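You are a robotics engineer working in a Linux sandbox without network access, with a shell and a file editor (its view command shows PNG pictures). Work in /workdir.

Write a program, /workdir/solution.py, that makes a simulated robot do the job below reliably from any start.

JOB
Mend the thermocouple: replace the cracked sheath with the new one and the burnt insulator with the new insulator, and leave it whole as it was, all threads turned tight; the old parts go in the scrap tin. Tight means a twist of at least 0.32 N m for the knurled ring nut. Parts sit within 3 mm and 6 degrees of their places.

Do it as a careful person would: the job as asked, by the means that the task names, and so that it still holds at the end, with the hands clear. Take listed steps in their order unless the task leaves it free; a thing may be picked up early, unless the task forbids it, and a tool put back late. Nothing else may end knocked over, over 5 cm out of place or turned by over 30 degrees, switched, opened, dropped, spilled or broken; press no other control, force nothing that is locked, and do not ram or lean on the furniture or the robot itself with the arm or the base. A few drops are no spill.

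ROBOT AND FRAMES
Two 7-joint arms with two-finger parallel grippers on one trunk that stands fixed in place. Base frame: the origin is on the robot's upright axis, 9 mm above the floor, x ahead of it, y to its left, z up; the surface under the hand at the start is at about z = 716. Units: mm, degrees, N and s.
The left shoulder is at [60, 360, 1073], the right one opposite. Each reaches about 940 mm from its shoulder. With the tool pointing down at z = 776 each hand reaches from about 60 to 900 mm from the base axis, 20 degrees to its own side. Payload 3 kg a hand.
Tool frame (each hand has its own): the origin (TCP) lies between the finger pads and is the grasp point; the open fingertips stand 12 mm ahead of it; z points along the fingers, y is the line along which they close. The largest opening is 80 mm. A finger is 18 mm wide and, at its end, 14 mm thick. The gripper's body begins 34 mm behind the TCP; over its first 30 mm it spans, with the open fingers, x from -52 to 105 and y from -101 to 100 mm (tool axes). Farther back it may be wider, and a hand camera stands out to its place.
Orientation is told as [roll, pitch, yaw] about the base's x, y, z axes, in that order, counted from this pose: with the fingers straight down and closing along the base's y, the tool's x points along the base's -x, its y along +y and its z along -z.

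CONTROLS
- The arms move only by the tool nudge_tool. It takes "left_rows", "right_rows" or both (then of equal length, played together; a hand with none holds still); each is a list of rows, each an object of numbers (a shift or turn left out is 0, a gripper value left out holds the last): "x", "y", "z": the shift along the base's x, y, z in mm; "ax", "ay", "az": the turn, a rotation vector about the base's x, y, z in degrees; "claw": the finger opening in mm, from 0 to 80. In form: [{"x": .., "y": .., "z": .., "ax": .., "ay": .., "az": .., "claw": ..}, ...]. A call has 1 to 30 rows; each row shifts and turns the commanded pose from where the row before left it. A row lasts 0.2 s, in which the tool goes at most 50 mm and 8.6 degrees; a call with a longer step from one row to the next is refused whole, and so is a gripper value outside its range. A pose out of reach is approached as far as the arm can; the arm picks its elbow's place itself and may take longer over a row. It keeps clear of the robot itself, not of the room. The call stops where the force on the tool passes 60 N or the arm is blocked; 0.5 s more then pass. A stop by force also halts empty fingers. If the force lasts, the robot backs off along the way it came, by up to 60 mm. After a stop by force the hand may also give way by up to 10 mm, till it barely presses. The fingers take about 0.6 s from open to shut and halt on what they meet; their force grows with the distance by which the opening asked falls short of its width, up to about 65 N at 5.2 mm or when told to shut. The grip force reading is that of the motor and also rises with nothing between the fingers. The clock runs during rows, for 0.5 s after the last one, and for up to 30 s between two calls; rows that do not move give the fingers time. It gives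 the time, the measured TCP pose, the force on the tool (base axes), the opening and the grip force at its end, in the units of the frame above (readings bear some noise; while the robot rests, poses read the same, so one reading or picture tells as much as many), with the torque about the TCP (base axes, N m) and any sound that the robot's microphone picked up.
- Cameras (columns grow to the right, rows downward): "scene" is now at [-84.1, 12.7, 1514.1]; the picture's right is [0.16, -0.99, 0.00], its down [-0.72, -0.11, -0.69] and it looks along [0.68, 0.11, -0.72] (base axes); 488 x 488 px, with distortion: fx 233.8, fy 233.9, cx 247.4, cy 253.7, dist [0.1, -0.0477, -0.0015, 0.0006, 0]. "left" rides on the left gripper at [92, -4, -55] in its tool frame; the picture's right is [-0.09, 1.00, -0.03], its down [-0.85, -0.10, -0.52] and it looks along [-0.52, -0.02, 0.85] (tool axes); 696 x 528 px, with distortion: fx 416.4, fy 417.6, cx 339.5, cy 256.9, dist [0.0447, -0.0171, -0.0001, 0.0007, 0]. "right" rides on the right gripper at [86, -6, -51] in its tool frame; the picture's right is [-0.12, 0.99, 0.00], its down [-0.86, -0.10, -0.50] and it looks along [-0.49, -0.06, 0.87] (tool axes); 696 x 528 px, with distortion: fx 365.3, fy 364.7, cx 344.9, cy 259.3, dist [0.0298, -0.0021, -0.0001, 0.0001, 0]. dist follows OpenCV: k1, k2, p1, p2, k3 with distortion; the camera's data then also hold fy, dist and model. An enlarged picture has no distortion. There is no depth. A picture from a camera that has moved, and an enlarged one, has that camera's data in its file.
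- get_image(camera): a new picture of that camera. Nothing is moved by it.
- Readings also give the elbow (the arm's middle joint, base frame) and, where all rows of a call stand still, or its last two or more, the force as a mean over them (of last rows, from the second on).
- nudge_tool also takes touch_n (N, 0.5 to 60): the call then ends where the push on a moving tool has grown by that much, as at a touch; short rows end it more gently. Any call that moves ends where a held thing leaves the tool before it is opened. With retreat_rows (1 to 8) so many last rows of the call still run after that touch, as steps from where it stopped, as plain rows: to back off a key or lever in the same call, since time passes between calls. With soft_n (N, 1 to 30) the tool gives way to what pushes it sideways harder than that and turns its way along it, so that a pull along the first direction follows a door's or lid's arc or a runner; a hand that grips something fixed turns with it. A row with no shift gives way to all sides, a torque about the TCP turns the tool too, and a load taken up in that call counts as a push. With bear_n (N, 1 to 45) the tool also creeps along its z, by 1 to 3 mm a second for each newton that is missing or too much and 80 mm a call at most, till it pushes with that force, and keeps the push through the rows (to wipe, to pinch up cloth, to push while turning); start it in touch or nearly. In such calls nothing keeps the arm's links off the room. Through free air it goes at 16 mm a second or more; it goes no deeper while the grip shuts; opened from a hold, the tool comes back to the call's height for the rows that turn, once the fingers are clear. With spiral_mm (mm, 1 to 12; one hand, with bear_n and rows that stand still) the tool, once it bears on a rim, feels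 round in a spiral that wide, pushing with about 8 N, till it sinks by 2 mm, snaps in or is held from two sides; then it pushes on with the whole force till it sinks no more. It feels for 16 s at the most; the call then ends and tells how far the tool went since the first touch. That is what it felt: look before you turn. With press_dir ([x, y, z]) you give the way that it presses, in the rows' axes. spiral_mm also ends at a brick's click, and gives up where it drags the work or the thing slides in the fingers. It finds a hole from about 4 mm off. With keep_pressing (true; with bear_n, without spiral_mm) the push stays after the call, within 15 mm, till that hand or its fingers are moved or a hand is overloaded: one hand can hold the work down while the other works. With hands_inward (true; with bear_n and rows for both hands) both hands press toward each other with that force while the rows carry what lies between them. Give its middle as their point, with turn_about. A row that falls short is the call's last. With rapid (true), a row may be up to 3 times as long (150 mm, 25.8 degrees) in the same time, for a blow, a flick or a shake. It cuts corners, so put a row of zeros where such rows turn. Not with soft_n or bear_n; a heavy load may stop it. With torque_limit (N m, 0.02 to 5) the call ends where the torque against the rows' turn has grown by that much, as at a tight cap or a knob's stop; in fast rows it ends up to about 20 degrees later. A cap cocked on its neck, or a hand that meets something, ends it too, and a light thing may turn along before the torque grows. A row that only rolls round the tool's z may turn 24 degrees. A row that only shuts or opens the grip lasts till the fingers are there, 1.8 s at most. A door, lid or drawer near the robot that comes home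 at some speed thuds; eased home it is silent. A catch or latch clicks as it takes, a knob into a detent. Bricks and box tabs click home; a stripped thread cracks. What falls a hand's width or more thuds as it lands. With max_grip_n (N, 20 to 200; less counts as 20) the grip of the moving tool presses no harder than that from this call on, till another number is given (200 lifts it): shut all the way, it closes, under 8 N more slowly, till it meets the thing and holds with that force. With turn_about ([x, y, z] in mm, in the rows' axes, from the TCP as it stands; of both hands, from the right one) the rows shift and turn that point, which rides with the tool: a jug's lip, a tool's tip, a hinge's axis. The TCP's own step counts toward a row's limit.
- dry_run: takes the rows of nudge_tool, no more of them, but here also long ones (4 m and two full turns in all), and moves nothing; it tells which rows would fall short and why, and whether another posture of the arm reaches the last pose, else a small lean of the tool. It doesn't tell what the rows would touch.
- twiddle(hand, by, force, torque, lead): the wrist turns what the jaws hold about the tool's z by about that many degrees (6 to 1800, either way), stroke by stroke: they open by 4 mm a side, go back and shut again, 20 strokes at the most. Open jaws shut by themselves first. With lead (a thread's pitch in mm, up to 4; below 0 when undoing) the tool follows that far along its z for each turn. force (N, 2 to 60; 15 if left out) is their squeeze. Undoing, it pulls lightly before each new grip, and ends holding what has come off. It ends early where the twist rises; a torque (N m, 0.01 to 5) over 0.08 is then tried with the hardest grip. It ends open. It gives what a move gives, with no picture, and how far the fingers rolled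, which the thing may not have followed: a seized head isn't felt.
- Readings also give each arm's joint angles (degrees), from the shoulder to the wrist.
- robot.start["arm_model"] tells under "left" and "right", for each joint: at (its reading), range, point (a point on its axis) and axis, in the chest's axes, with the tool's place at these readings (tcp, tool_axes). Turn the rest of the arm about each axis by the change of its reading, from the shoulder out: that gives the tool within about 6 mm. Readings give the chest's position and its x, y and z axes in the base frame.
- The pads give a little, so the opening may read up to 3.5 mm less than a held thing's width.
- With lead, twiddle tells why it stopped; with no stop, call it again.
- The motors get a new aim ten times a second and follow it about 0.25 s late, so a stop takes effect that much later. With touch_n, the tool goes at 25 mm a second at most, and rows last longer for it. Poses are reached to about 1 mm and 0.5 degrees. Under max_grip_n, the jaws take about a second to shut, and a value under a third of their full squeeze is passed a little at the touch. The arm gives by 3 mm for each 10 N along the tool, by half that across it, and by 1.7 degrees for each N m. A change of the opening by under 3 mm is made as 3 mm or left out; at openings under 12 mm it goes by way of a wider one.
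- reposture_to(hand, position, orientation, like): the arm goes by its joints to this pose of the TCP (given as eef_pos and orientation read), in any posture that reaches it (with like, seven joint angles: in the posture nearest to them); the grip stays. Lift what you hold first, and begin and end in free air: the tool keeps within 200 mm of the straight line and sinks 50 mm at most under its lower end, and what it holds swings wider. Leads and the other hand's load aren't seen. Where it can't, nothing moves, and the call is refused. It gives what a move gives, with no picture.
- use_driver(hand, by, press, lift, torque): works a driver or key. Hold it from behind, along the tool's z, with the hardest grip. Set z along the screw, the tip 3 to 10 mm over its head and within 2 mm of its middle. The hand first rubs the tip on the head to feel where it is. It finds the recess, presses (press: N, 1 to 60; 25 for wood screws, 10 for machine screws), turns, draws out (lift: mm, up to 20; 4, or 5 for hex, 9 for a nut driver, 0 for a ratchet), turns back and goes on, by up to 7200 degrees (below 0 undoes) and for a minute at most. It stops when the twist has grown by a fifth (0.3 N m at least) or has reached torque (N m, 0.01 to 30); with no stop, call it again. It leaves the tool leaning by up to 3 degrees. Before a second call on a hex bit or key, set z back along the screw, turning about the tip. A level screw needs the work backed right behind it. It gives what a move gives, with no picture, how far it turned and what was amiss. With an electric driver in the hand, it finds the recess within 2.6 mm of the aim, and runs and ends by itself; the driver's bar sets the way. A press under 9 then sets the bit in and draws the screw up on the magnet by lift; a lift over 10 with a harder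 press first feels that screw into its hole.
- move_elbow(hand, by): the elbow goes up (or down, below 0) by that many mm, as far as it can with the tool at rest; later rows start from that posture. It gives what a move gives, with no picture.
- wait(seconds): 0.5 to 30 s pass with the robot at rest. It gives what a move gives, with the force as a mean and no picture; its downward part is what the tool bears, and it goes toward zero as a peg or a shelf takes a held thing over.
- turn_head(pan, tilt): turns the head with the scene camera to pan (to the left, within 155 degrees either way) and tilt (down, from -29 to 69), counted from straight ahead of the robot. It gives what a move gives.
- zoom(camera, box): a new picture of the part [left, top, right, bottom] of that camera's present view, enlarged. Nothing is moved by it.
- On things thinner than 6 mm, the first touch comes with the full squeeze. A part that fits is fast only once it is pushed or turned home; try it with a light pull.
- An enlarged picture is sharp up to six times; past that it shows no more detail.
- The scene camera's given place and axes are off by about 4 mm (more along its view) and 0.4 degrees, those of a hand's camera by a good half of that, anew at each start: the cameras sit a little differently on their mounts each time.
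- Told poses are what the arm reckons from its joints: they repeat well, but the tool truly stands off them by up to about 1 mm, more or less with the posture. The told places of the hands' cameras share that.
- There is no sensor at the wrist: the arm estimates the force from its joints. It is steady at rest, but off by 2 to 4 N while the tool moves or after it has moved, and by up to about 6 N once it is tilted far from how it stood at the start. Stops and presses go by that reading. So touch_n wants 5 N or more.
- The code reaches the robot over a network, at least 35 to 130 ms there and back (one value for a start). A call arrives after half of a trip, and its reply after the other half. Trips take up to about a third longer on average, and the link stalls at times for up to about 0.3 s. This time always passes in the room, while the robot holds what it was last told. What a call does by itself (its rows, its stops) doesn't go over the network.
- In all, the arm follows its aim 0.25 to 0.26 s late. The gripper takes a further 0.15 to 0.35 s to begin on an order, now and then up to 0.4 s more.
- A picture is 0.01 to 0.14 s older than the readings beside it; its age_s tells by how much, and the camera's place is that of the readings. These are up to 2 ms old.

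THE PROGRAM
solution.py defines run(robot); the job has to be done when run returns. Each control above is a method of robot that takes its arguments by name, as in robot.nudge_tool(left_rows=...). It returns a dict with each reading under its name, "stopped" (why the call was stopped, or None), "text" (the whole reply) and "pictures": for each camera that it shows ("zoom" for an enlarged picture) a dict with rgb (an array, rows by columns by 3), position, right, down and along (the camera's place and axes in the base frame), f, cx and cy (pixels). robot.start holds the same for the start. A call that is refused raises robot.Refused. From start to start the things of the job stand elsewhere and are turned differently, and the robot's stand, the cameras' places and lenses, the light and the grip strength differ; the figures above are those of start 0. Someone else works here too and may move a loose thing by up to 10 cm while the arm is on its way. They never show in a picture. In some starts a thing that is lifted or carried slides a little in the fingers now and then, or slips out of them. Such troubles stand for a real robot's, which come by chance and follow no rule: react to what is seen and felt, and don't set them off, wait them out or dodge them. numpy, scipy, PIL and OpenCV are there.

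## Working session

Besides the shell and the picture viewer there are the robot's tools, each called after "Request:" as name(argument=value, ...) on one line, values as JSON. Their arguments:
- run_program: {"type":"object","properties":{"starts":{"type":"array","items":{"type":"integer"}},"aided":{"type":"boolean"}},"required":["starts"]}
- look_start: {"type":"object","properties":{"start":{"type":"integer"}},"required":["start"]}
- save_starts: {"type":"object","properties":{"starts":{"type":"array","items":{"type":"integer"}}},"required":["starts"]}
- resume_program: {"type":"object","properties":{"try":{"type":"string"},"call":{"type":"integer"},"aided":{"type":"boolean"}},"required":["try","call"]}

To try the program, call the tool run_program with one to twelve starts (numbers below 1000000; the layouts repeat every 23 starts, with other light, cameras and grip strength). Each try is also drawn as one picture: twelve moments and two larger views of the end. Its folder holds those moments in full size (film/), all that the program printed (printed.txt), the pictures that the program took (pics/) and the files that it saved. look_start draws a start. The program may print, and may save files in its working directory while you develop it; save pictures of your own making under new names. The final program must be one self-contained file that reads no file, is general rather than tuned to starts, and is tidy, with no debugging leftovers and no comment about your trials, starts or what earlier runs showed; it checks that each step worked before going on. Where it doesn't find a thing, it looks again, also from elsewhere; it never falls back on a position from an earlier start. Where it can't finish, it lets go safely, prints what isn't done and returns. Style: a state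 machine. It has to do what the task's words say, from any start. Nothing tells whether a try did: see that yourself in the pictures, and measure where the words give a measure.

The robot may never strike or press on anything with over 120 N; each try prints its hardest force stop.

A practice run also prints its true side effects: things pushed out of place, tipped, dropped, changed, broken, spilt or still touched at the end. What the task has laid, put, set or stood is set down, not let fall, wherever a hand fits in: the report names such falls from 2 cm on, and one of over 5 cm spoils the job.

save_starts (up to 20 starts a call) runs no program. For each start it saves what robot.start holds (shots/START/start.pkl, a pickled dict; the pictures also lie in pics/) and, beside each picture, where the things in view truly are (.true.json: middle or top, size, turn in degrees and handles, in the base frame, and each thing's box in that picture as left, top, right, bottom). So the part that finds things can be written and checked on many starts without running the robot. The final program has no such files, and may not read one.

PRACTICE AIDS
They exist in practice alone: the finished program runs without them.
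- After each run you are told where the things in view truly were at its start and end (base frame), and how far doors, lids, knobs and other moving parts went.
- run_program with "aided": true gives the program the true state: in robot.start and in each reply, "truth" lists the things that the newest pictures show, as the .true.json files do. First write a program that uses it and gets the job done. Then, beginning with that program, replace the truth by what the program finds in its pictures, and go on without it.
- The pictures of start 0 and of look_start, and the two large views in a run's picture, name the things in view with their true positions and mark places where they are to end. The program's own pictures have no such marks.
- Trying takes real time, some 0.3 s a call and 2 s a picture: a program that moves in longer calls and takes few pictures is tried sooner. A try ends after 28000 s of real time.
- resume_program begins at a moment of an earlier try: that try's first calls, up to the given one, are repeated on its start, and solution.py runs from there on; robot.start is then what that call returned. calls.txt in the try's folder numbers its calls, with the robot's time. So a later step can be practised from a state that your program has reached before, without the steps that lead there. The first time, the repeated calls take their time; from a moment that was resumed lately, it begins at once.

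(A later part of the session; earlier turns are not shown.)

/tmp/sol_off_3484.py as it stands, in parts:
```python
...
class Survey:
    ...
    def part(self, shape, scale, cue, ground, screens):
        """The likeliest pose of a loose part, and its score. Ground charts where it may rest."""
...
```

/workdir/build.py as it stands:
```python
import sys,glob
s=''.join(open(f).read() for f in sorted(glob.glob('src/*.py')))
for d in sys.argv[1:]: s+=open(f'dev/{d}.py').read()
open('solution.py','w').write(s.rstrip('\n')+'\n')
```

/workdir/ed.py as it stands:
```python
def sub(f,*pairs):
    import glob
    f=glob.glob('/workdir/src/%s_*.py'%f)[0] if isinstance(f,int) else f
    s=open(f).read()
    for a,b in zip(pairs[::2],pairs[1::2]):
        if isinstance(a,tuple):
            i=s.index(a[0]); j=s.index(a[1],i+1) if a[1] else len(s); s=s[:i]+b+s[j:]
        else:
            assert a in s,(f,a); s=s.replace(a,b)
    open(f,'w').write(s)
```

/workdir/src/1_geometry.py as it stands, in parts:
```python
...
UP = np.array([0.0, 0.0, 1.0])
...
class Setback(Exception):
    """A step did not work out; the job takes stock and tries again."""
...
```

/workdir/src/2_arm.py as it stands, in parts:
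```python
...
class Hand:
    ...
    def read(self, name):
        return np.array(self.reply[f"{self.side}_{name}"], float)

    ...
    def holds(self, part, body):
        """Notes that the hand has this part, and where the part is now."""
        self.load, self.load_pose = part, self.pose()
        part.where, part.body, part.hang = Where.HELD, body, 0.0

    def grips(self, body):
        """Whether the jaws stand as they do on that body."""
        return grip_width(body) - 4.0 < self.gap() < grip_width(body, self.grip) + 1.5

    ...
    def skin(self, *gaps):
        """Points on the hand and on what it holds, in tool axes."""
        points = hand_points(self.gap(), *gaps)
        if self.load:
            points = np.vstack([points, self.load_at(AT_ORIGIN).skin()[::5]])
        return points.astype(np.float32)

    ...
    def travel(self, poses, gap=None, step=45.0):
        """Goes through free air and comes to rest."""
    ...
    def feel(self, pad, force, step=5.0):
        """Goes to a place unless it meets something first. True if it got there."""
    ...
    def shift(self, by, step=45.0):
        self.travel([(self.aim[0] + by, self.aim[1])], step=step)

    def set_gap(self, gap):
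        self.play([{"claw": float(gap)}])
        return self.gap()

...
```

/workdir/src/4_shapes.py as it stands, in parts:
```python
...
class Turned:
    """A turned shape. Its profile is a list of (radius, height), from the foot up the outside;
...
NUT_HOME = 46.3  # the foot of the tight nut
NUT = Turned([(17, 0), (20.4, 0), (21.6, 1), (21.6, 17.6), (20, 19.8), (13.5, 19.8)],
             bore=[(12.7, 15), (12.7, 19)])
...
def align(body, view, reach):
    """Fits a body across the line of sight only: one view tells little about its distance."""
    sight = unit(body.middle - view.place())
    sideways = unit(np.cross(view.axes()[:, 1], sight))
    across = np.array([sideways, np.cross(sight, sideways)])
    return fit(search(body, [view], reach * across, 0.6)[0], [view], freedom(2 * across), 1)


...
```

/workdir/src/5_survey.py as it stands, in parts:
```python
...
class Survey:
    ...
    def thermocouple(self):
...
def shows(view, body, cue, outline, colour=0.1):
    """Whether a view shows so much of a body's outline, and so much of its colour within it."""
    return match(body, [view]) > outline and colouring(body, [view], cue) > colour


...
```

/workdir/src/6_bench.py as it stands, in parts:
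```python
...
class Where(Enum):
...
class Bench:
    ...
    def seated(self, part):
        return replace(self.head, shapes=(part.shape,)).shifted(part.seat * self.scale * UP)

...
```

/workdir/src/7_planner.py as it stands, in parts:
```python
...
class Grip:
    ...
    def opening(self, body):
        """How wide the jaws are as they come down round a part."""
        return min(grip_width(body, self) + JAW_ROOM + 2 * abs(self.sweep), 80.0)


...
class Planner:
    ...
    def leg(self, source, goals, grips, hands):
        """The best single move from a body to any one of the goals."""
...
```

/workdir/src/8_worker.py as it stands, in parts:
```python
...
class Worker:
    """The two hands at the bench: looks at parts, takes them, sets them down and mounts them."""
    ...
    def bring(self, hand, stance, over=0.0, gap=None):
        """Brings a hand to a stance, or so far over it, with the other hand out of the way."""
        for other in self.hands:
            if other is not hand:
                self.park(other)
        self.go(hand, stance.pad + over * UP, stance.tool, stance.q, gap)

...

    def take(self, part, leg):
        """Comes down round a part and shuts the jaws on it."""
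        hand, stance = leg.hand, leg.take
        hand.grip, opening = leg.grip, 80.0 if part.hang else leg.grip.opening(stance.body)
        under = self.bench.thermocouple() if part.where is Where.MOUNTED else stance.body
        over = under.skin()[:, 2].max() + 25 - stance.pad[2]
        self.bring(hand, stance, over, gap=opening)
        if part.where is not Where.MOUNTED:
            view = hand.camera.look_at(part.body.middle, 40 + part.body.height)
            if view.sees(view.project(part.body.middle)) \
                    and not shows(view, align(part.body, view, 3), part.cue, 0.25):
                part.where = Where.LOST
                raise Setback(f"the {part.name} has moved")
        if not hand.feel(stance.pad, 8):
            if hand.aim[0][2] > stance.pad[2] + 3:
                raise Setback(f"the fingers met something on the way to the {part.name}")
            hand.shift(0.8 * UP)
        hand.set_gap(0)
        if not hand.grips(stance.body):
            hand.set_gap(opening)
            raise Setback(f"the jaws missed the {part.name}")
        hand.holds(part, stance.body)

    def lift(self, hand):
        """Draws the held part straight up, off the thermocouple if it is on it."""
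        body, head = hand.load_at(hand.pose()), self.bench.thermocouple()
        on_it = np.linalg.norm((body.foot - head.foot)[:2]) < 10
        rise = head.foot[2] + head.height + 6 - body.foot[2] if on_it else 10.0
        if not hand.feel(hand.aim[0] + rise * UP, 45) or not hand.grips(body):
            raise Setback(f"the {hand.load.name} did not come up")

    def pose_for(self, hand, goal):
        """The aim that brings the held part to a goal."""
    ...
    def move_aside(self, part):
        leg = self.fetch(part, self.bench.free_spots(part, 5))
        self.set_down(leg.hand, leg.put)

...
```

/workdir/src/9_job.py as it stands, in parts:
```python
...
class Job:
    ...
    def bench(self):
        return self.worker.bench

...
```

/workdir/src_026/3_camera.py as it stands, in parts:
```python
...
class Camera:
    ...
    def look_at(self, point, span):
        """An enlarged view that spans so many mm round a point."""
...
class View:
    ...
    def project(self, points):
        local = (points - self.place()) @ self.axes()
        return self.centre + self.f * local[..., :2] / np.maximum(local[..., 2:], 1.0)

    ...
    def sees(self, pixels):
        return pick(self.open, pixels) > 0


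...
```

```bash
cd /workdir && cat src/5_survey.py src/3_camera.py
```

```text
# ----------------------------------------------------------------------------- survey

CELL = 2.0  # the bench is charted from above in cells of this size, x as columns and y as rows
CHART_CORNER = np.array([300.0, -760.0])
CHART_SIZE = (480, 860)
CHART = np.stack(np.meshgrid(*map(np.arange, CHART_SIZE)), axis=-1) * CELL + CHART_CORNER
ON_BENCH = freedom(3 * FLAT, [3 * UP])
LEAFLET_WIDTH = 440.0


def cells(points):
    return (points[..., :2] - CHART_CORNER) / CELL


def smooth(chart, mm):
    return cv2.GaussianBlur(chart.astype(np.float32), (0, 0), mm / CELL)


def peaks(chart, count, apart):
    """The places of a chart's highest values."""
    chart = chart.copy()
    for _ in range(count):
        _, top, _, cell = cv2.minMaxLoc(chart)
        if top <= 0:
            return
        yield CHART_CORNER + CELL * np.array(cell)
        cv2.circle(chart, cell, int(apart / CELL), 0, -1)


def from_above(view, image, z):
    """An image of the view's, laid out on the chart as if all that it shows were at height z."""
    lens = np.array([[view.f, 0, view.centre[0]], [0, view.f, view.centre[1]], [0, 0, 1]])
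    plane = np.column_stack([[CELL, 0, 0], [0, CELL, 0], at_height(CHART_CORNER, z) - view.place()])
    return cv2.warpPerspective(image, lens @ view.axes().T @ plane, CHART_SIZE,
                               flags=cv2.INTER_LINEAR | cv2.WARP_INVERSE_MAP)


def ramp(value, low, high):
    return np.clip((value - low) / (high - low), 0, 1)


def blue(tint):
    return tint[..., 2] - tint[..., 0]


def yellow(tint):
    return tint[..., 0] - 0.7 * tint[..., 2]


def white(tint):
    return ramp(np.minimum(tint[..., 2], tint[..., 0] + 0.2), 0.15, 0.4)


def black(tint):
    return ramp(-tint.min(axis=-1), 0.12, 0.35)


def brown(tint):
    return ramp(-blue(tint), 0.04, 0.16)


def brass(tint):
    return ramp(-blue(tint), 0.25, 0.5)


class Survey:
    """Finds things in wide views. A tint is a tone less that of the bench's wood."""

    def __init__(self, views, floor):
        self.views, self.floor = views, floor
        self.woods = {view: self._wood(view) for view in views}

    def _wood(self, view):
        middle = (np.abs(CHART - [730, 100]) < [150, 500]).all(axis=2)
        shown = middle & (from_above(view, view.open, self.floor) > 0)
        if not shown.any():
            return np.median(view.tone, axis=(0, 1))
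        return np.median(from_above(view, view.tone, self.floor)[shown], axis=0)

    def chart(self, height, cue=np.asarray, tints=None):
        """A cue of the tint at a height over the bench, as the mean of the views."""
        total, weight = 0.0, 1e-3
        for view in self.views:
            tint = tints[view] if tints else view.tone - self.woods[view]
            shown = from_above(view, view.open.astype(np.float32), self.floor + height)
            value = from_above(view, cue(tint).astype(np.float32), self.floor + height)
            total, weight = total + np.atleast_3d(value) * shown[..., None], weight + shown
        return np.squeeze(total / weight[..., None])

    def showing(self, point, screens=()):
        """The three nearest views that show a point past the bodies that may screen it."""
        views = [view for view in self.views if view.sees(view.project(point))
                 and not any(body.hides(point, view) for body in screens)]
        return sorted(views, key=lambda view: np.linalg.norm(view.place() - point))[:3]

    def thermocouple(self):
        best = None, 0.3
        for spot in peaks(smooth(self.chart(5, blue), 14), 3, 120):
            body = standing(WHOLE, at_height(spot, self.floor), 1.04)
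            views = self.showing(body.middle)
            if len(views) > 1:
                body, _ = search(body, views, np.diag([45, 66, 30]), 3)
                body = fit(body, views, freedom(4 * np.eye(3), growths=[0.04 * np.ones(3)]), 3)
                best = max(best, (body, match(body, views)), key=lambda found: found[1])
        return best[0]

    def leaflet(self):
        """The two ends of the foot of the leaflet, a large white sheet at the back."""
        sheet = (self.chart(0, lambda tint: white(tint - 0.12)) > 0.45) & (CHART[..., 0] > 650)
        sheet = cv2.morphologyEx(sheet.astype(np.uint8), cv2.MORPH_CLOSE, np.ones((15, 1)))
        _, labels, stats, _ = cv2.connectedComponentsWithStats(sheet)
        if len(stats) < 2 or stats[1:, cv2.CC_STAT_AREA].max() * CELL ** 2 < 8000:
            return None
        sheet = labels == 1 + stats[1:, cv2.CC_STAT_AREA].argmax()
        rows = np.flatnonzero(sheet.any(axis=1))[::2]
        front = CHART[rows, sheet[rows].argmax(axis=1)]
        apart = front[:, None] - front
        in_line = np.abs(np.moveaxis(apart @ level(np.arange(-45.0, 46))[:, :2].T, 2, 0)) < 3.5
        in_line &= np.linalg.norm(apart, axis=2) < LEAFLET_WIDTH / 2
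        line = front[in_line.reshape(-1, len(front))[in_line.sum(axis=2).argmax()]]
        slope, base = np.polyfit(line[:, 1], line[:, 0], 1)
        ends = np.array([[base + slope * y - 12, y, self.floor] for y in line[[0, -1], 1]])
        unseen = max(LEAFLET_WIDTH - np.linalg.norm(ends[1] - ends[0]), 10)
        return ends + np.outer([-unseen, unseen], unit(ends[1] - ends[0]))

    def blocks(self, shape, size, spread, spots):
        """The two likeliest boxes near the spots, whose size is known within a share."""
        shares = np.arange(1 - spread, 1 + spread + 1e-6, 0.0125)
        widths, lengths = np.outer(2 * shape.half[:2] * size[:2], shares)
        grain = edge_grain(smooth(self.chart(shape.height * size[2]), 1.6), 2.5)
        found = sorted((rectangle(grain, spot, 44, widths, lengths) for spot in spots),
                       key=lambda entry: -entry[0])
        return [standing([shape], at_height(middle, self.floor),
                         np.append(spans / (2 * shape.half[:2]), size[2]), heading)
                for score, middle, heading, spans in found[:2] if score > 0.4]

    def clearest(self, bodies, least):
        """The body that the views show best, if they show one well enough."""
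        scores = [match(body, self.showing(body.middle)) for body in bodies]
        return bodies[np.argmax(scores)] if max(scores, default=0) > least else None

    def plate(self, head):
        ways = [standing([PLATE], head.foot, head.size, heading) for heading in range(-90, 90, 3)]
        views = self.showing(head.foot)
        return max(ways, key=lambda way: matches(way, views, np.zeros((1, 3)), 1.5)[0])

    def board(self, scale, top, known):
        """The peg board, somewhere on the bench's top, or where it is known to have been."""
        wooden = smooth(top * self.chart(13, lambda tint: ramp(yellow(tint), 0, 0.15)), 30)
        ways = self.blocks(BOARD, scale * np.ones(3), 0.025, peaks(wooden, 5, 110))
        board = self.clearest([fit(replace(way, shapes=(BOARD,), size=scale * np.ones(3)),
                                   self.showing(way.middle), ON_BENCH, 3)
                               for way in (*ways, known) if way], 0.25)
        if not board:
            return None
        ways = [replace(board, shapes=PEGS, axes=turn(a * UP) @ board.axes) for a in (0, 180)]
        pegs = max(ways, key=lambda way: search(way, self.showing(board.middle), 3 * FLAT, 1)[1])
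        return replace(pegs, shapes=(BOARD, *PEGS))

    def tin(self, top, known):
        """The tin, somewhere on the bench's top, or where it is known to have been."""
        steely = smooth(top * self.chart(20, lambda tint: ramp(blue(tint), 0.1, 0.25)), 30)
        spots = [*peaks(steely - smooth(steely, 70), 5, 110), *peaks(smooth(steely, 40), 3, 150)]
        ways = [fit(known, self.showing(known.middle), ON_BENCH, 4)] if known else []
        for tin in self.blocks(TIN, np.ones(3), 0.15, spots):
            views = self.showing(tin.middle)
            tin, _ = max((search(replace(tin, size=np.array([*size, 1])), views, 22 * FLAT, 2)
                          for size in itertools.product((0.91, 0.97, 1.03), repeat=2)),
                         key=lambda found: found[1])
            ways.append(fit(tin, views, np.vstack([ON_BENCH, freedom(growths=np.eye(3) / 25)]), 3))
        return self.clearest(ways, 0.35)

    def bench_top(self, middle):
        """Charts the top round its middle. Its front edge is the foremost long step in tint."""
        tint, sideways = self.chart(0), np.arange(-400.0, 401, 10)
        headings, depths = np.arange(-25.0, 25.1, 0.5), np.arange(150.0, 400, 2)
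        steps = []
        for heading in headings:
            lines = middle - depths[:, None, None] * level(heading) \
                + sideways[:, None] * level(heading + 90)
            before, behind = (pick(tint, cells(lines + d * level(heading))) for d in (-5, 5))
            step = (before - behind) * before.any(axis=2, keepdims=True)
            steps.append(np.linalg.norm(np.clip(step, -0.15, 0.15).mean(axis=1), axis=1))
        heading, depth = np.unravel_index(np.argmax(steps), np.shape(steps))
        ahead, aside = ((CHART - middle[:2]) @ level(headings[heading] + a)[:2] for a in (0, 90))
        return (ahead > 6 - depths[depth]) & (ahead < 320) & (np.abs(aside) < 590)

    def parts(self, shape, scale, cue, ground, screens):
        """Poses that a loose part may have, the likeliest first. Ground: where it may rest."""
        cues = {view: cue(view.contrast()) for view in self.views}
        charts = [self.chart(height, tints=cues) for height in (8, 20, 34)]
        stands_out = np.max([smooth(chart, 5) - smooth(chart, 16) for chart in charts], axis=0)
        found = []
        for spot in peaks((stands_out - 0.1) * np.isfinite(ground), 10, 25):
            spot = at_height(spot, pick(ground, cells(spot)))
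            views = self.showing(spot + 10 * UP, screens)
            for body in locate(stances(shape, scale, spot), views, 16, ground) if views else ():
                views = self.showing(body.middle, screens)
                found.append((body, match(body, views) * colouring(body, views, cue)))
        return sorted(found, key=lambda entry: -entry[1])


def colouring(body, views, cue):
    """How much more of a cue the views show on a body than just round it."""
    shares = []
    for view in views:
        on = (body.silhouette(view) & view.open) > 0
        off = ((view.around(body, 8) & view.open) > 0) & ~on
        if on.any() and off.any():
            ground = np.median(view.tone[off], axis=0)
            shares.append(cue(view.tone[on] - ground).mean() - cue(view.tone[off] - ground).mean())
    return np.mean(shares or 0.0)


def shows(view, body, cue, outline, colour=0.1):
    """Whether a view shows so much of a body's outline, and so much of its colour within it."""
    return match(body, [view]) > outline and colouring(body, [view], cue) > colour


def stances(shape, scale, spot):
    """The ways that a part can rest at a spot: on its foot, on its head, or on its side."""
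    upright = standing([shape], spot, scale)
    ways = [upright] if shape is INSULATOR else [upright, resting(upright, 0, 180, spot)]
    return ways + [resting(upright, heading, ON_ITS_SIDE[shape], spot)
                   for heading in range(0, 180 if shape is INSULATOR else 360, 15)]


def resting(body, heading, tilt, spot):
    """An upright body tipped toward a heading, and laid with its middle over a spot."""
    body = replace(body, axes=turn(tilt * level(heading + 90)) @ body.axes)
    return body.shifted(spot - at_height(body.middle, body.skin()[:, 2].min()))


def at_rest(body):
    """A part as it settles when it is let go: on its foot, its side or its head."""
    tilt = min((0, ON_ITS_SIDE[body.shapes[0]], 180), key=lambda tilt: abs(tilt - body.tilt))
    spot = at_height(body.middle, body.skin()[:, 2].min())
    return resting(standing(body.shapes, spot, body.size), bearing(body.axes[:, 2]), tilt, spot)


def locate(ways, views, reach, ground):
    """Tries poses of a part, each shifted over the ground; the best three are fitted."""
    tried = []
    for body in ways:
        ahead = level(bearing(body.axes[:, 2]))
        lengthwise = reach + 0.4 * body.height * abs(body.axes[:, 2] @ ahead)
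        tried.append(search(body, views, [lengthwise * ahead, reach * np.cross(UP, ahead)],
                            1.2 + lengthwise / 35))
    tried.sort(key=lambda entry: -entry[1])
    changes = freedom(np.diag([3, 3, 1]), [6 * UP])
    return [fit(settled(body, views, ground), views, changes, 3) for body, _ in tried[:3]]


def settled(body, views, ground):
    """The body moved along the line of sight until it rests on the ground."""
    sight = np.mean([unit(view.place() - body.middle) for view in views], axis=0)
    lowest = body.skin()[:, 2].min()
    for rise in np.arange(18.0, -18, -0.5):
        shift = sight * rise / sight[2]
        if -0.3 < pick(ground, cells(body.middle + shift)) - (lowest + rise) < 0.3:
            return search(body.shifted(shift), views, 4 * FLAT, 1)[0] if rise else body
    return body


def rectangle(grain, spot, reach, widths, lengths):
    """The clearest rectangle near a spot on the chart: score, middle, heading and sides."""
    corner = np.round(cells(spot)) - 90
    grain = cv2.warpAffine(grain, np.column_stack([np.eye(2), -corner]), (181, 181))
    ticks = np.arange(-reach, reach + 1, CELL) / CELL
    middles = 90 + np.stack(np.meshgrid(ticks, ticks), axis=-1).reshape(-1, 2).astype(np.float32)
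    lines, best = {}, (0.0, None, None, None)
    for heading in range(-90, 90, 3):
        stroke = np.zeros((65, 65), np.float32)
        ends = 32 + np.outer([-0.4, 0.4], min(widths) / CELL * level(heading + 90)[:2])
        cv2.line(stroke, *map(tuple, np.round(ends).astype(int)), 1.0)
        lines[heading] = cv2.filter2D(agreement(grain, level(heading)[:2].astype(np.float32)),
                                      -1, stroke / stroke.sum())

    def opposite_sides(heading, spans):
        out = np.outer(spans, level(heading)[:2] / (2 * CELL)).astype(np.float32)[:, None]
        line = lines[(heading + 90) % 180 - 90]
        both = np.abs(pick(line, middles + out) * pick(line, middles - out))
        return both.max(axis=0), spans[both.argmax(axis=0)]

    for heading in lines:
        scores, spans = zip(opposite_sides(heading, widths), opposite_sides(heading + 90, lengths))
        scores = np.prod(scores, axis=0) ** 0.25
        if scores.max() > best[0]:
            k = scores.argmax()
            middle = CHART_CORNER + CELL * (corner + middles[k])
            best = scores[k], middle, heading, np.array(spans)[:, k]
    return best


def calibrate(head, views):
    """Finds the thermocouple and the cameras' slips that bring close views of it into accord."""
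    cameras = list(dict.fromkeys(view.camera for view in views))
    expected = [1e3, 1e3, 1e3, 0.05] + [1.6, 1.6, 2.0, 0.22, 0.22, 0.22] * len(cameras)
    rows, values = [np.diag(1 / np.array(expected))], [np.zeros(len(expected))]
    for view in views:
        seen, _ = search(head, [view], 10 * view.axes().T[:2], 1.0)
        seen = fit(seen, [view], freedom(5 * np.eye(3), 0.3 * FLAT))
        if match(seen, [view]) < 0.4:
            continue
        sight, first = seen.middle - view.place(), 4 + 6 * cameras.index(view.camera)
        row = np.zeros((3, len(expected)))
        row[:, :3], row[:, 3] = np.eye(3), -sight
        row[:, first:first + 3] = -view.tool
        row[:, first + 3:first + 6] = np.radians(np.cross(sight, view.tool.T).T)
        weight = 2 * np.eye(3) - 1.3 * np.outer(unit(sight), unit(sight))
        rows.append(weight @ row)
        values.append(weight @ (seen.middle - head.middle))
    if len(rows) < 4:
        raise Setback("the thermocouple is not clear in the close views")
    found = np.linalg.lstsq(np.vstack(rows), np.hstack(values), rcond=None)[0]
    for camera, slip in zip(cameras, found[4:].reshape(-1, 6)):
        camera.slip = camera.slip + slip
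    grown = replace(head, size=head.size * (1 + found[3]))
    return grown.shifted(head.middle + found[:3] - grown.middle)


# ----------------------------------------------------------------------------- cameras

class Camera:
    """A hand's camera. Its slip (shift and turn in tool axes) corrects the told mounting."""

    def __init__(self, hand, picture):
        pad, tool = hand.pose()
        self.hand = hand
        self.place = tool.T @ (picture["position"] - pad)
        self.axes = tool.T @ np.column_stack([picture[k] for k in ("right", "down", "along")])
        self.f, self.centre = picture["f"], np.array([picture["cx"], picture["cy"]])
        self.size = np.array(picture["rgb"].shape[1::-1])
        self.slip = np.zeros(6)

    def look(self):
        side = self.hand.side
        return View(self.hand.robot.get_image(camera=side)["pictures"][side], self)

    def look_at(self, point, span):
        """An enlarged view that spans so many mm round a point."""
        pad, tool = self.hand.pose()
        ray = self.axes.T @ (tool.T @ (point - pad) - self.place)
        zoom = np.clip(self.size[1] * ray[2] / (self.f * span), 1.0, 6.0)
        half = self.size / (2 * zoom)
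        middle = np.clip(self.centre + self.f * ray[:2] / ray[2], half, self.size - half)
        box = [int(round(v)) for v in (*(middle - half), *(middle + half))]
        return View(self.hand.robot.zoom(camera=self.hand.side, box=box)["pictures"]["zoom"], self)

    def standpoint(self, point, tool, distance):
        """Where the pads are when the camera sees a point at that distance, past any load."""
        hand, slant = self.hand, np.radians(29)
        if hand.load:
            x, _, z = (hand.load_at(AT_ORIGIN).skin() - self.place).T
            slant = np.clip(np.arctan2(-x, z).min() - np.radians(12), np.radians(17), slant)
        sight = np.multiply.outer(distance, [-np.sin(slant), 0, np.cos(slant)])
        return point - (tool @ (self.place + sight)[..., None])[..., 0]


class View:
    """A picture without distortion, and the pose that it was taken from."""

    def __init__(self, picture, camera):
        self.camera = camera
        self.pad, self.tool = camera.hand.pose()
        self.gap = camera.hand.gap()
        self.told_place = np.array(picture["position"], float)
        self.told_axes = np.column_stack([picture[k] for k in ("right", "down", "along")])
        self.f, self.centre = picture["f"], np.array([picture["cx"], picture["cy"]])
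        self.rgb = np.ascontiguousarray(picture["rgb"])
        if picture.get("dist") is not None:
            ideal = np.array([[self.f, 0, picture["cx"]], [0, self.f, picture["cy"]], [0, 0, 1]])
            real = ideal.copy()
            real[1, 1] = picture["fy"]
            self.rgb = cv2.undistort(self.rgb, real, np.array(picture["dist"], float), None, ideal)
        self.tone = tone_of(self.rgb)
        self.open = self._past_fingers()

    def without(self, body):
        """The same view, with a body that is in the way left out."""
        return self._opened(self.open & ~self.around(body, 0.8))

    def including(self, body):
        """The same view, with a body between the fingers not left out with them."""
        inner = cv2.erode(np.ones_like(self.open), np.ones((7, 7)), borderValue=0)
        return self._opened(self.open | self.around(body, 1.5) & inner)

    def _opened(self, mask):
        other = copy.copy(self)
        other.open = mask
        return other

    def around(self, body, margin):
        """A mask of a body and so many mm round it."""
        width = 2 * int(margin * self.pixels_per_mm(body.middle)) + 3
        return cv2.dilate(body.silhouette(self), np.ones((width, width)))

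    def place(self):
        return self.told_place + self.tool @ self.camera.slip[:3]

    def axes(self):
        return turn(self.tool @ self.camera.slip[3:]) @ self.told_axes

    def project(self, points):
        local = (points - self.place()) @ self.axes()
        return self.centre + self.f * local[..., :2] / np.maximum(local[..., 2:], 1.0)

    def rays(self, pixels):
        flat = (pixels - self.centre) / self.f
        return unit(np.concatenate([flat, np.ones_like(flat[..., :1])], axis=-1) @ self.axes().T)

    def pixels_per_mm(self, point):
        return self.f / max((point - self.place()) @ self.told_axes[:, 2], 1.0)

    def _past_fingers(self):
        """1 where the picture shows the room, 0 at its border and on the hand's own fingers."""
        mask = np.zeros(self.rgb.shape[:2], np.uint8)
        mask[self.rgb.max(axis=2) > 0] = 1
        mask = cv2.erode(cv2.morphologyEx(mask, cv2.MORPH_CLOSE, np.ones((3, 3))), np.ones((7, 7)),
                         borderValue=0)
        for (low, high), sign in itertools.product(FINGER_BOXES, (1, -1)):
            corners = box_surface(np.subtract(low, 2), np.add(high, [3, 6, 3]), 99)
            corners = (corners + [0, self.gap / 2, 0]) * [1, sign, 1]
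            pixels = self.project(self.pad + corners @ self.tool.T)
            cv2.fillConvexPoly(mask, cv2.convexHull(pixels.astype(np.int32)), 0)
        return mask

    @functools.lru_cache(maxsize=6)
    def blurred(self, sigma):
        return cv2.GaussianBlur(self.tone, (0, 0), sigma)

    @functools.lru_cache(maxsize=9)
    def grain(self, sigma):
        """For each pixel, the direction of the edge there (as a doubled angle) and how clear."""
        return edge_grain(self.blurred(sigma), sigma) * self.open[..., None]

    def contrast(self):
        """The tone less that of its surroundings."""
        small = cv2.resize(self.rgb, None, fx=1 / 6, fy=1 / 6, interpolation=cv2.INTER_AREA)
        small = cv2.medianBlur(small, 2 * int(min(self.f / 50, 40)) + 1)
        return self.tone - tone_of(cv2.resize(small, self.open.shape[::-1]))

    def sees(self, pixels):
        return pick(self.open, pixels) > 0


def tone_of(rgb):
    return np.log(rgb.astype(np.float32) + 20)


def blur_step(sigma):
    return round(0.7 * 1.2 ** max(round(np.log(sigma / 0.7) / np.log(1.2)), 0), 2)


def edge_grain(blurred, sigma):
    gx, gy = (cv2.Sobel(blurred, cv2.CV_32F, *d, scale=sigma / 8) for d in ((1, 0), (0, 1)))
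    xx, yy, xy = ((a * b).sum(axis=2) for a, b in ((gx, gx), (gy, gy), (gx, gy)))
    return np.dstack([xx - yy, 2 * xy]) / (xx + yy + 0.05 ** 2)[..., None]


def pick(image, pixels):
    """The image's values at the nearest pixels; outside it, those of its border."""
    column = np.clip(pixels[..., 0] + 0.5, 0, image.shape[1] - 1).astype(np.int32)
    row = np.clip(pixels[..., 1] + 0.5, 0, image.shape[0] - 1).astype(np.int32)
    return image.reshape(-1, *image.shape[2:]).take(row * image.shape[1] + column, axis=0)


def sample(image, pixels):
    """The image's values between its pixels, for a two-dimensional array of places."""
    return cv2.remap(image, pixels.astype(np.float32), None, cv2.INTER_LINEAR,
                     borderMode=cv2.BORDER_REPLICATE)
```

```bash
cd /workdir && cat > e.py <<'EOF'
from ed import sub
s = open('src/8_worker.py').read()
a = s.index('    def take(self, part, leg):'); b = s.index('    def lift(self, hand):')
new = '''    def take(self, part, leg):
        """Gets a part into the jaws. If that fails, the hand backs off and the part is lost."""
        hand, stance = leg.hand, leg.take
        hand.grip, opening = leg.grip, 80.0 if part.hang else leg.grip.opening(stance.body)
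        under = self.bench.thermocouple() if part.where is Where.MOUNTED else stance.body
        over = under.skin()[:, 2].max() + 25 - stance.pad[2]
        self.bring(hand, stance, over, gap=opening)
        try:
            self.close_in(hand, part, stance)
        except Setback:
            part.where = Where.LOST
            hand.set_gap(opening)
            hand.travel([(stance.pad + over * UP, stance.tool)])
            raise
        hand.holds(part, stance.body)

    def close_in(self, hand, part, stance):
        """After a last look, comes down round a part and shuts the jaws on it."""
        if part.where is not Where.MOUNTED:
            view = hand.camera.look_at(part.body.middle, 40 + part.body.height)
            if view.sees(view.project(part.body.middle)) \\
                    and not shows(view, align(part.body, view, 3), part.cue, 0.25):
                raise Setback(f"the {part.name} has moved")
        if not hand.feel(stance.pad, 8):
            if hand.aim[0][2] > stance.pad[2] + 3:
                raise Setback(f"the fingers met something on the way to the {part.name}")
            hand.shift(0.8 * UP)
        hand.set_gap(0)
        if not hand.grips(stance.body):
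            raise Setback(f"the jaws missed the {part.name}")

'''
open('src/8_worker.py', 'w').write(s[:a] + new + s[b:])
sub(4, 'NUT = Turned([(17, 0), (20.4, 0)', 'NUT = Turned([(18.2, 0), (20.4, 0)')
EOF
python e.py
cat > dev/gone.py <<'EOF'

_scrap = Worker.scrap; _gone = set()
def _s(self, part):
    if part.where is Where.MOUNTED and part.name not in _gone:
        _gone.add(part.name); self.move_aside(part)
        part.where, part.body = Where.MOUNTED, self.bench.seated(part); print('TEST secretly moved', part.name)
    return _scrap(self, part)
Worker.scrap = _s
EOF
python build.py gone rec keep log && python -c "import solution"; ls runs | tail -3
```

```text
042_start9
043_start2
044_start2
```

Request:
run_program(starts=[2,10,11,12,13,14,15,16], aided=true)

```text
start 2: the program ran to its end; ended at 1212 s after 599 calls; force stops 0; side effects: none; picture: runs/045_start2/film.png
truly, at the start (base frame, mm): insulator middle [616.0, 107.0, 747.0], turned -14.0 degrees; sheath middle [636.0, 199.0, 782.0], turned -148.0 degrees; knurled ring nut middle [755.0, 50.0, 781.0], turned -88.0 degrees; cracked sheath middle [755.0, 50.0, 828.0], turned -88.0 degrees; scrap tin top [814.0, -222.0, 724.0], turned -119.0 degrees; peg board middle [618.0, 202.0, 736.0], turned -83.0 degrees
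truly, at the end (base frame, mm): sheath middle [754.0, 49.0, 828.0], turned -147.0 degrees; knurled ring nut middle [755.0, 50.0, 781.0], turned 178.0 degrees; cracked sheath middle [828.0, -206.0, 738.0], turned 143.0 degrees; burnt insulator middle [792.0, -265.0, 736.0], turned -3.0 degrees; scrap tin top [814.0, -222.0, 724.0], turned -119.0 degrees
DONE 2

start 10: the program ran to its end; ended at 1898 s after 927 calls; force stops 0; side effects: none; picture: runs/045_start10/film.png
truly, at the start (base frame, mm): insulator middle [697.0, -27.0, 730.0], turned -147.0 degrees; sheath middle [771.0, 290.0, 778.0], turned 172.0 degrees; knurled ring nut middle [772.0, -74.0, 777.0], turned -95.0 degrees; cracked sheath middle [772.0, -74.0, 821.0], turned -95.0 degrees; scrap tin top [789.0, -369.0, 723.0], turned -96.0 degrees; scrap tin middle [789.0, -369.0, 735.0], turned -96.0 degrees; peg board middle [789.0, 252.0, 734.0], turned -93.0 degrees
truly, at the end (base frame, mm): sheath middle [772.0, -74.0, 821.0], turned 67.0 degrees; knurled ring nut middle [772.0, -74.0, 777.0], turned 28.0 degrees; cracked sheath middle [791.0, -389.0, 737.0], turned -92.0 degrees; burnt insulator middle [789.0, -369.0, 734.0], turned 150.0 degrees; scrap tin top [789.0, -369.0, 723.0], turned -96.0 degrees
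DONE 5

start 11: the program ran to its end; ended at 1525 s after 765 calls; force stops 1, the hardest at 60 N; side effects: none; picture: runs/045_start11/film.png
truly, at the start (base frame, mm): insulator middle [699.0, 245.0, 730.0], turned 105.0 degrees; sheath middle [683.0, 187.0, 763.0], turned -1.0 degrees; knurled ring nut middle [750.0, 70.0, 775.0], turned -92.0 degrees; cracked sheath middle [750.0, 70.0, 819.0], turned -92.0 degrees; scrap tin top [814.0, -193.0, 723.0], turned -57.0 degrees; scrap tin middle [814.0, -193.0, 736.0], turned -57.0 degrees; peg board middle [743.0, 365.0, 734.0], turned -87.0 degrees
truly, at the end (base frame, mm): sheath middle [750.0, 70.0, 819.0], turned -64.0 degrees; knurled ring nut middle [750.0, 70.0, 775.0], turned -158.0 degrees; cracked sheath middle [827.0, -209.0, 737.0], turned 29.0 degrees; burnt insulator middle [791.0, -156.0, 735.0], turned -175.0 degrees; scrap tin top [814.0, -193.0, 723.0], turned -57.0 degrees
DONE 3

start 12: the program ran to its end; ended at 1256 s after 652 calls; force stops 0; side effects: none; picture: runs/045_start12/film.png
truly, at the start (base frame, mm): insulator middle [824.0, 246.0, 755.0], turned -16.0 degrees; sheath middle [857.0, 77.0, 775.0], turned -177.0 degrees; knurled ring nut middle [763.0, -87.0, 788.0], turned -90.0 degrees; cracked sheath middle [763.0, -87.0, 833.0], turned -90.0 degrees; scrap tin top [798.0, -362.0, 733.0], turned -81.0 degrees; peg board middle [728.0, 270.0, 745.0], turned -50.0 degrees
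truly, at the end (base frame, mm): sheath middle [764.0, -87.0, 833.0], turned 168.0 degrees; knurled ring nut middle [763.0, -87.0, 788.0], turned -50.0 degrees; cracked sheath middle [797.0, -344.0, 747.0], turned 133.0 degrees; burnt insulator middle [802.0, -392.0, 745.0], turned -123.0 degrees; scrap tin top [798.0, -362.0, 733.0], turned -81.0 degrees
DONE 2

start 13: the program ran to its end; ended at 1512 s after 778 calls; force stops 0; side effects: none; picture: runs/045_start13/film.png
truly, at the start (base frame, mm): insulator middle [751.0, 233.0, 740.0], turned 13.0 degrees; sheath middle [679.0, 360.0, 786.0], turned -172.0 degrees; knurled ring nut middle [791.0, 111.0, 785.0], turned -76.0 degrees; cracked sheath middle [791.0, 111.0, 829.0], turned -76.0 degrees; scrap tin top [834.0, -98.0, 732.0], turned -112.0 degrees
truly, at the end (base frame, mm): sheath middle [792.0, 111.0, 829.0], turned 113.0 degrees; knurled ring nut middle [791.0, 111.0, 785.0], turned -57.0 degrees; cracked sheath middle [826.0, -120.0, 745.0], turned 58.0 degrees; burnt insulator middle [844.0, -72.0, 743.0], turned -11.0 degrees; scrap tin top [834.0, -98.0, 732.0], turned -112.0 degrees
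DONE 3

start 14: the program ran to its end; ended at 1266 s after 665 calls; force stops 0; side effects: none; picture: runs/045_start14/film.png
truly, at the start (base frame, mm): insulator middle [625.0, 131.0, 727.0], turned 9.0 degrees; sheath middle [632.0, 272.0, 775.0], turned -162.0 degrees; knurled ring nut middle [755.0, -22.0, 774.0], turned -92.0 degrees; cracked sheath middle [755.0, -22.0, 820.0], turned -92.0 degrees; scrap tin top [693.0, -242.0, 720.0], turned -52.0 degrees; scrap tin middle [693.0, -242.0, 733.0], turned -52.0 degrees; peg board middle [709.0, 271.0, 731.0], turned -155.0 degrees
truly, at the end (base frame, mm): sheath middle [756.0, -22.0, 820.0], turned 138.0 degrees; knurled ring nut middle [755.0, -22.0, 774.0], turned -46.0 degrees; cracked sheath middle [704.0, -264.0, 734.0], turned -142.0 degrees; burnt insulator middle [663.0, -205.0, 732.0], turned 26.0 degrees; scrap tin top [693.0, -242.0, 720.0], turned -52.0 degrees
DONE 2

start 15: the program ran to its end; ended at 1368 s after 683 calls; force stops 0; side effects: none; picture: runs/045_start15/film.png
truly, at the start (base frame, mm): insulator middle [753.0, 154.0, 734.0], turned 11.0 degrees; sheath middle [687.0, 0.0, 768.0], turned 118.0 degrees; knurled ring nut middle [760.0, 36.0, 780.0], turned -83.0 degrees; cracked sheath middle [760.0, 36.0, 826.0], turned -83.0 degrees; scrap tin top [791.0, -254.0, 726.0], turned -110.0 degrees; peg board middle [675.0, 295.0, 737.0], turned -79.0 degrees
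truly, at the end (base frame, mm): sheath middle [761.0, 36.0, 826.0], turned 118.0 degrees; knurled ring nut middle [760.0, 36.0, 780.0], turned -52.0 degrees; cracked sheath middle [803.0, -231.0, 740.0], turned -14.0 degrees; burnt insulator middle [776.0, -296.0, 737.0], turned -38.0 degrees; scrap tin top [791.0, -254.0, 726.0], turned -110.0 degrees
DONE 3

start 16: the program ran to its end; ended at 1129 s after 541 calls; force stops 0; side effects: none; picture: runs/045_start16/film.png
truly, at the start (base frame, mm): insulator middle [536.0, 390.0, 739.0], turned 72.0 degrees; sheath middle [722.0, 239.0, 774.0], turned -153.0 degrees; knurled ring nut middle [735.0, 138.0, 787.0], turned -80.0 degrees; cracked sheath middle [735.0, 138.0, 832.0], turned -80.0 degrees; scrap tin top [698.0, -68.0, 731.0], turned -116.0 degrees; scrap tin middle [698.0, -68.0, 743.0], turned -116.0 degrees; peg board middle [654.0, 428.0, 743.0], turned -105.0 degrees
truly, at the end (base frame, mm): sheath middle [736.0, 138.0, 832.0], turned 164.0 degrees; knurled ring nut middle [735.0, 138.0, 787.0], turned -76.0 degrees; cracked sheath middle [692.0, -90.0, 745.0], turned -31.0 degrees; burnt insulator middle [721.0, -24.0, 743.0], turned 115.0 degrees; scrap tin top [698.0, -68.0, 731.0], turned -116.0 degrees
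DONE 2
```

```bash
cd /workdir; ./sb 045; grep -n "60 N\|stopped" runs/045_start11/log.txt | cut -c1-260 | head; grep -n -i "force" runs/045_start11/calls.txt | head -5
```

```text
--- runs/045_start10
#292 putting the cracked sheath into the tin: the fingers met something on the way to the cracked sheath
#404 putting the burnt insulator into the tin: the jaws missed the burnt insulator
#466 threading on the new insulator and those above it: the new insulator has moved
#811 checking the work: no hand has a way to move the cracked sheath
#845 checking the work: no hand has a way to move the cracked sheath
#924 END DONE {'SCRAP_SHEATH': 1, 'SCRAP_INSULATOR': 1, 'RESTACK': 1, 'VERIFY': 2} cpu 192
--- runs/045_start11
#278 putting the cracked sheath into the tin: the jaws missed the cracked sheath
#358 putting the burnt insulator into the tin: the jaws missed the burnt insulator
#464 putting the ring nut back: the left hand was stopped in row 15 (left hand): the held thing left the tool; the commanded pose is now the measured one
#762 END DONE {'SCRAP_SHEATH': 1, 'SCRAP_INSULATOR': 1, 'FIT_NUT': 1} cpu 87
--- runs/045_start12
#276 putting the cracked sheath into the tin: the jaws missed the cracked sheath
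#344 putting the burnt insulator into the tin: the jaws missed the burnt insulator
#649 END DONE {'SCRAP_SHEATH': 1, 'SCRAP_INSULATOR': 1} cpu 70
--- runs/045_start13
#281 putting the cracked sheath into the tin: the jaws missed the cracked sheath
#382 putting the burnt insulator into the tin: the jaws missed the burnt insulator
#443 threading on the new insulator and those above it: the new insulator has moved
#775 END DONE {'SCRAP_SHEATH': 1, 'SCRAP_INSULATOR': 1, 'RESTACK': 1} cpu 101
--- runs/045_start14
#261 putting the cracked sheath into the tin: the jaws missed the cracked sheath
#346 putting the burnt insulator into the tin: the jaws missed the burnt insulator
#662 END DONE {'SCRAP_SHEATH': 1, 'SCRAP_INSULATOR': 1} cpu 82
--- runs/045_start15
#249 putting the cracked sheath into the tin: the jaws missed the cracked sheath
#338 putting the burnt insulator into the tin: the jaws missed the burnt insulator
#418 threading on the new insulator and those above it: the sound insulator has moved
#680 END DONE {'SCRAP_SHEATH': 1, 'SCRAP_INSULATOR': 1, 'RESTACK': 1} cpu 99
--- runs/045_start16
#174 putting the cracked sheath into the tin: the jaws missed the cracked sheath
#257 putting the burnt insulator into the tin: the jaws missed the burnt insulator
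#538 END DONE {'SCRAP_SHEATH': 1, 'SCRAP_INSULATOR': 1} cpu 79
--- runs/045_start2
#223 putting the cracked sheath into the tin: the jaws missed the cracked sheath
#298 putting the burnt insulator into the tin: the jaws missed the burnt insulator
#596 END DONE {'SCRAP_SHEATH': 1, 'SCRAP_INSULATOR': 1} cpu 70
144:Setback while putting the ring nut back: the left hand was stopped in row 15 (left hand): the held thing left the tool; the commanded pose is now the measured one
207:  #723 stroke(-110.00, 8.00) -> (-59.09, stopped in row 8 (left hand): the torque grew by the amount asked; the commanded pose is n) [750.1  70.  765.6] gap 41.9 F[-0.5  0.7  3.5] T[0.46, 0.64, -0.23] err[0. 0. 0.] q[ 9. 67.  5. 61. 48. 70. 58.] m[] 0.0s
208:  #728 stroke(-80.00, 2.00) -> (-6.36, stopped in row 5 (left hand): the torque grew by the amount asked; the commanded pose is n) [750.1  70.  765.6] gap 42.2 F[-0.1  2.3 -0.9] T[-0.08, 0.69, -0.52] err[0. 0. 0.] q[ 8. 54. 18. 89. 93. 17. 51.] m[] 0.0s
209:  #733 stroke(-80.00, 2.00) -> (-2.76, stopped in row 3 (left hand): the torque grew by the amount asked; the commanded pose is n) [750.   69.9 765.6] gap 41.9 F[-1.7 -1.1  0.1] T[0.57, -0.8, 0.52] err[0. 0. 0.] q[ 8. 54. 19. 88. 97. 13. 48.] m[] 0.0s
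```

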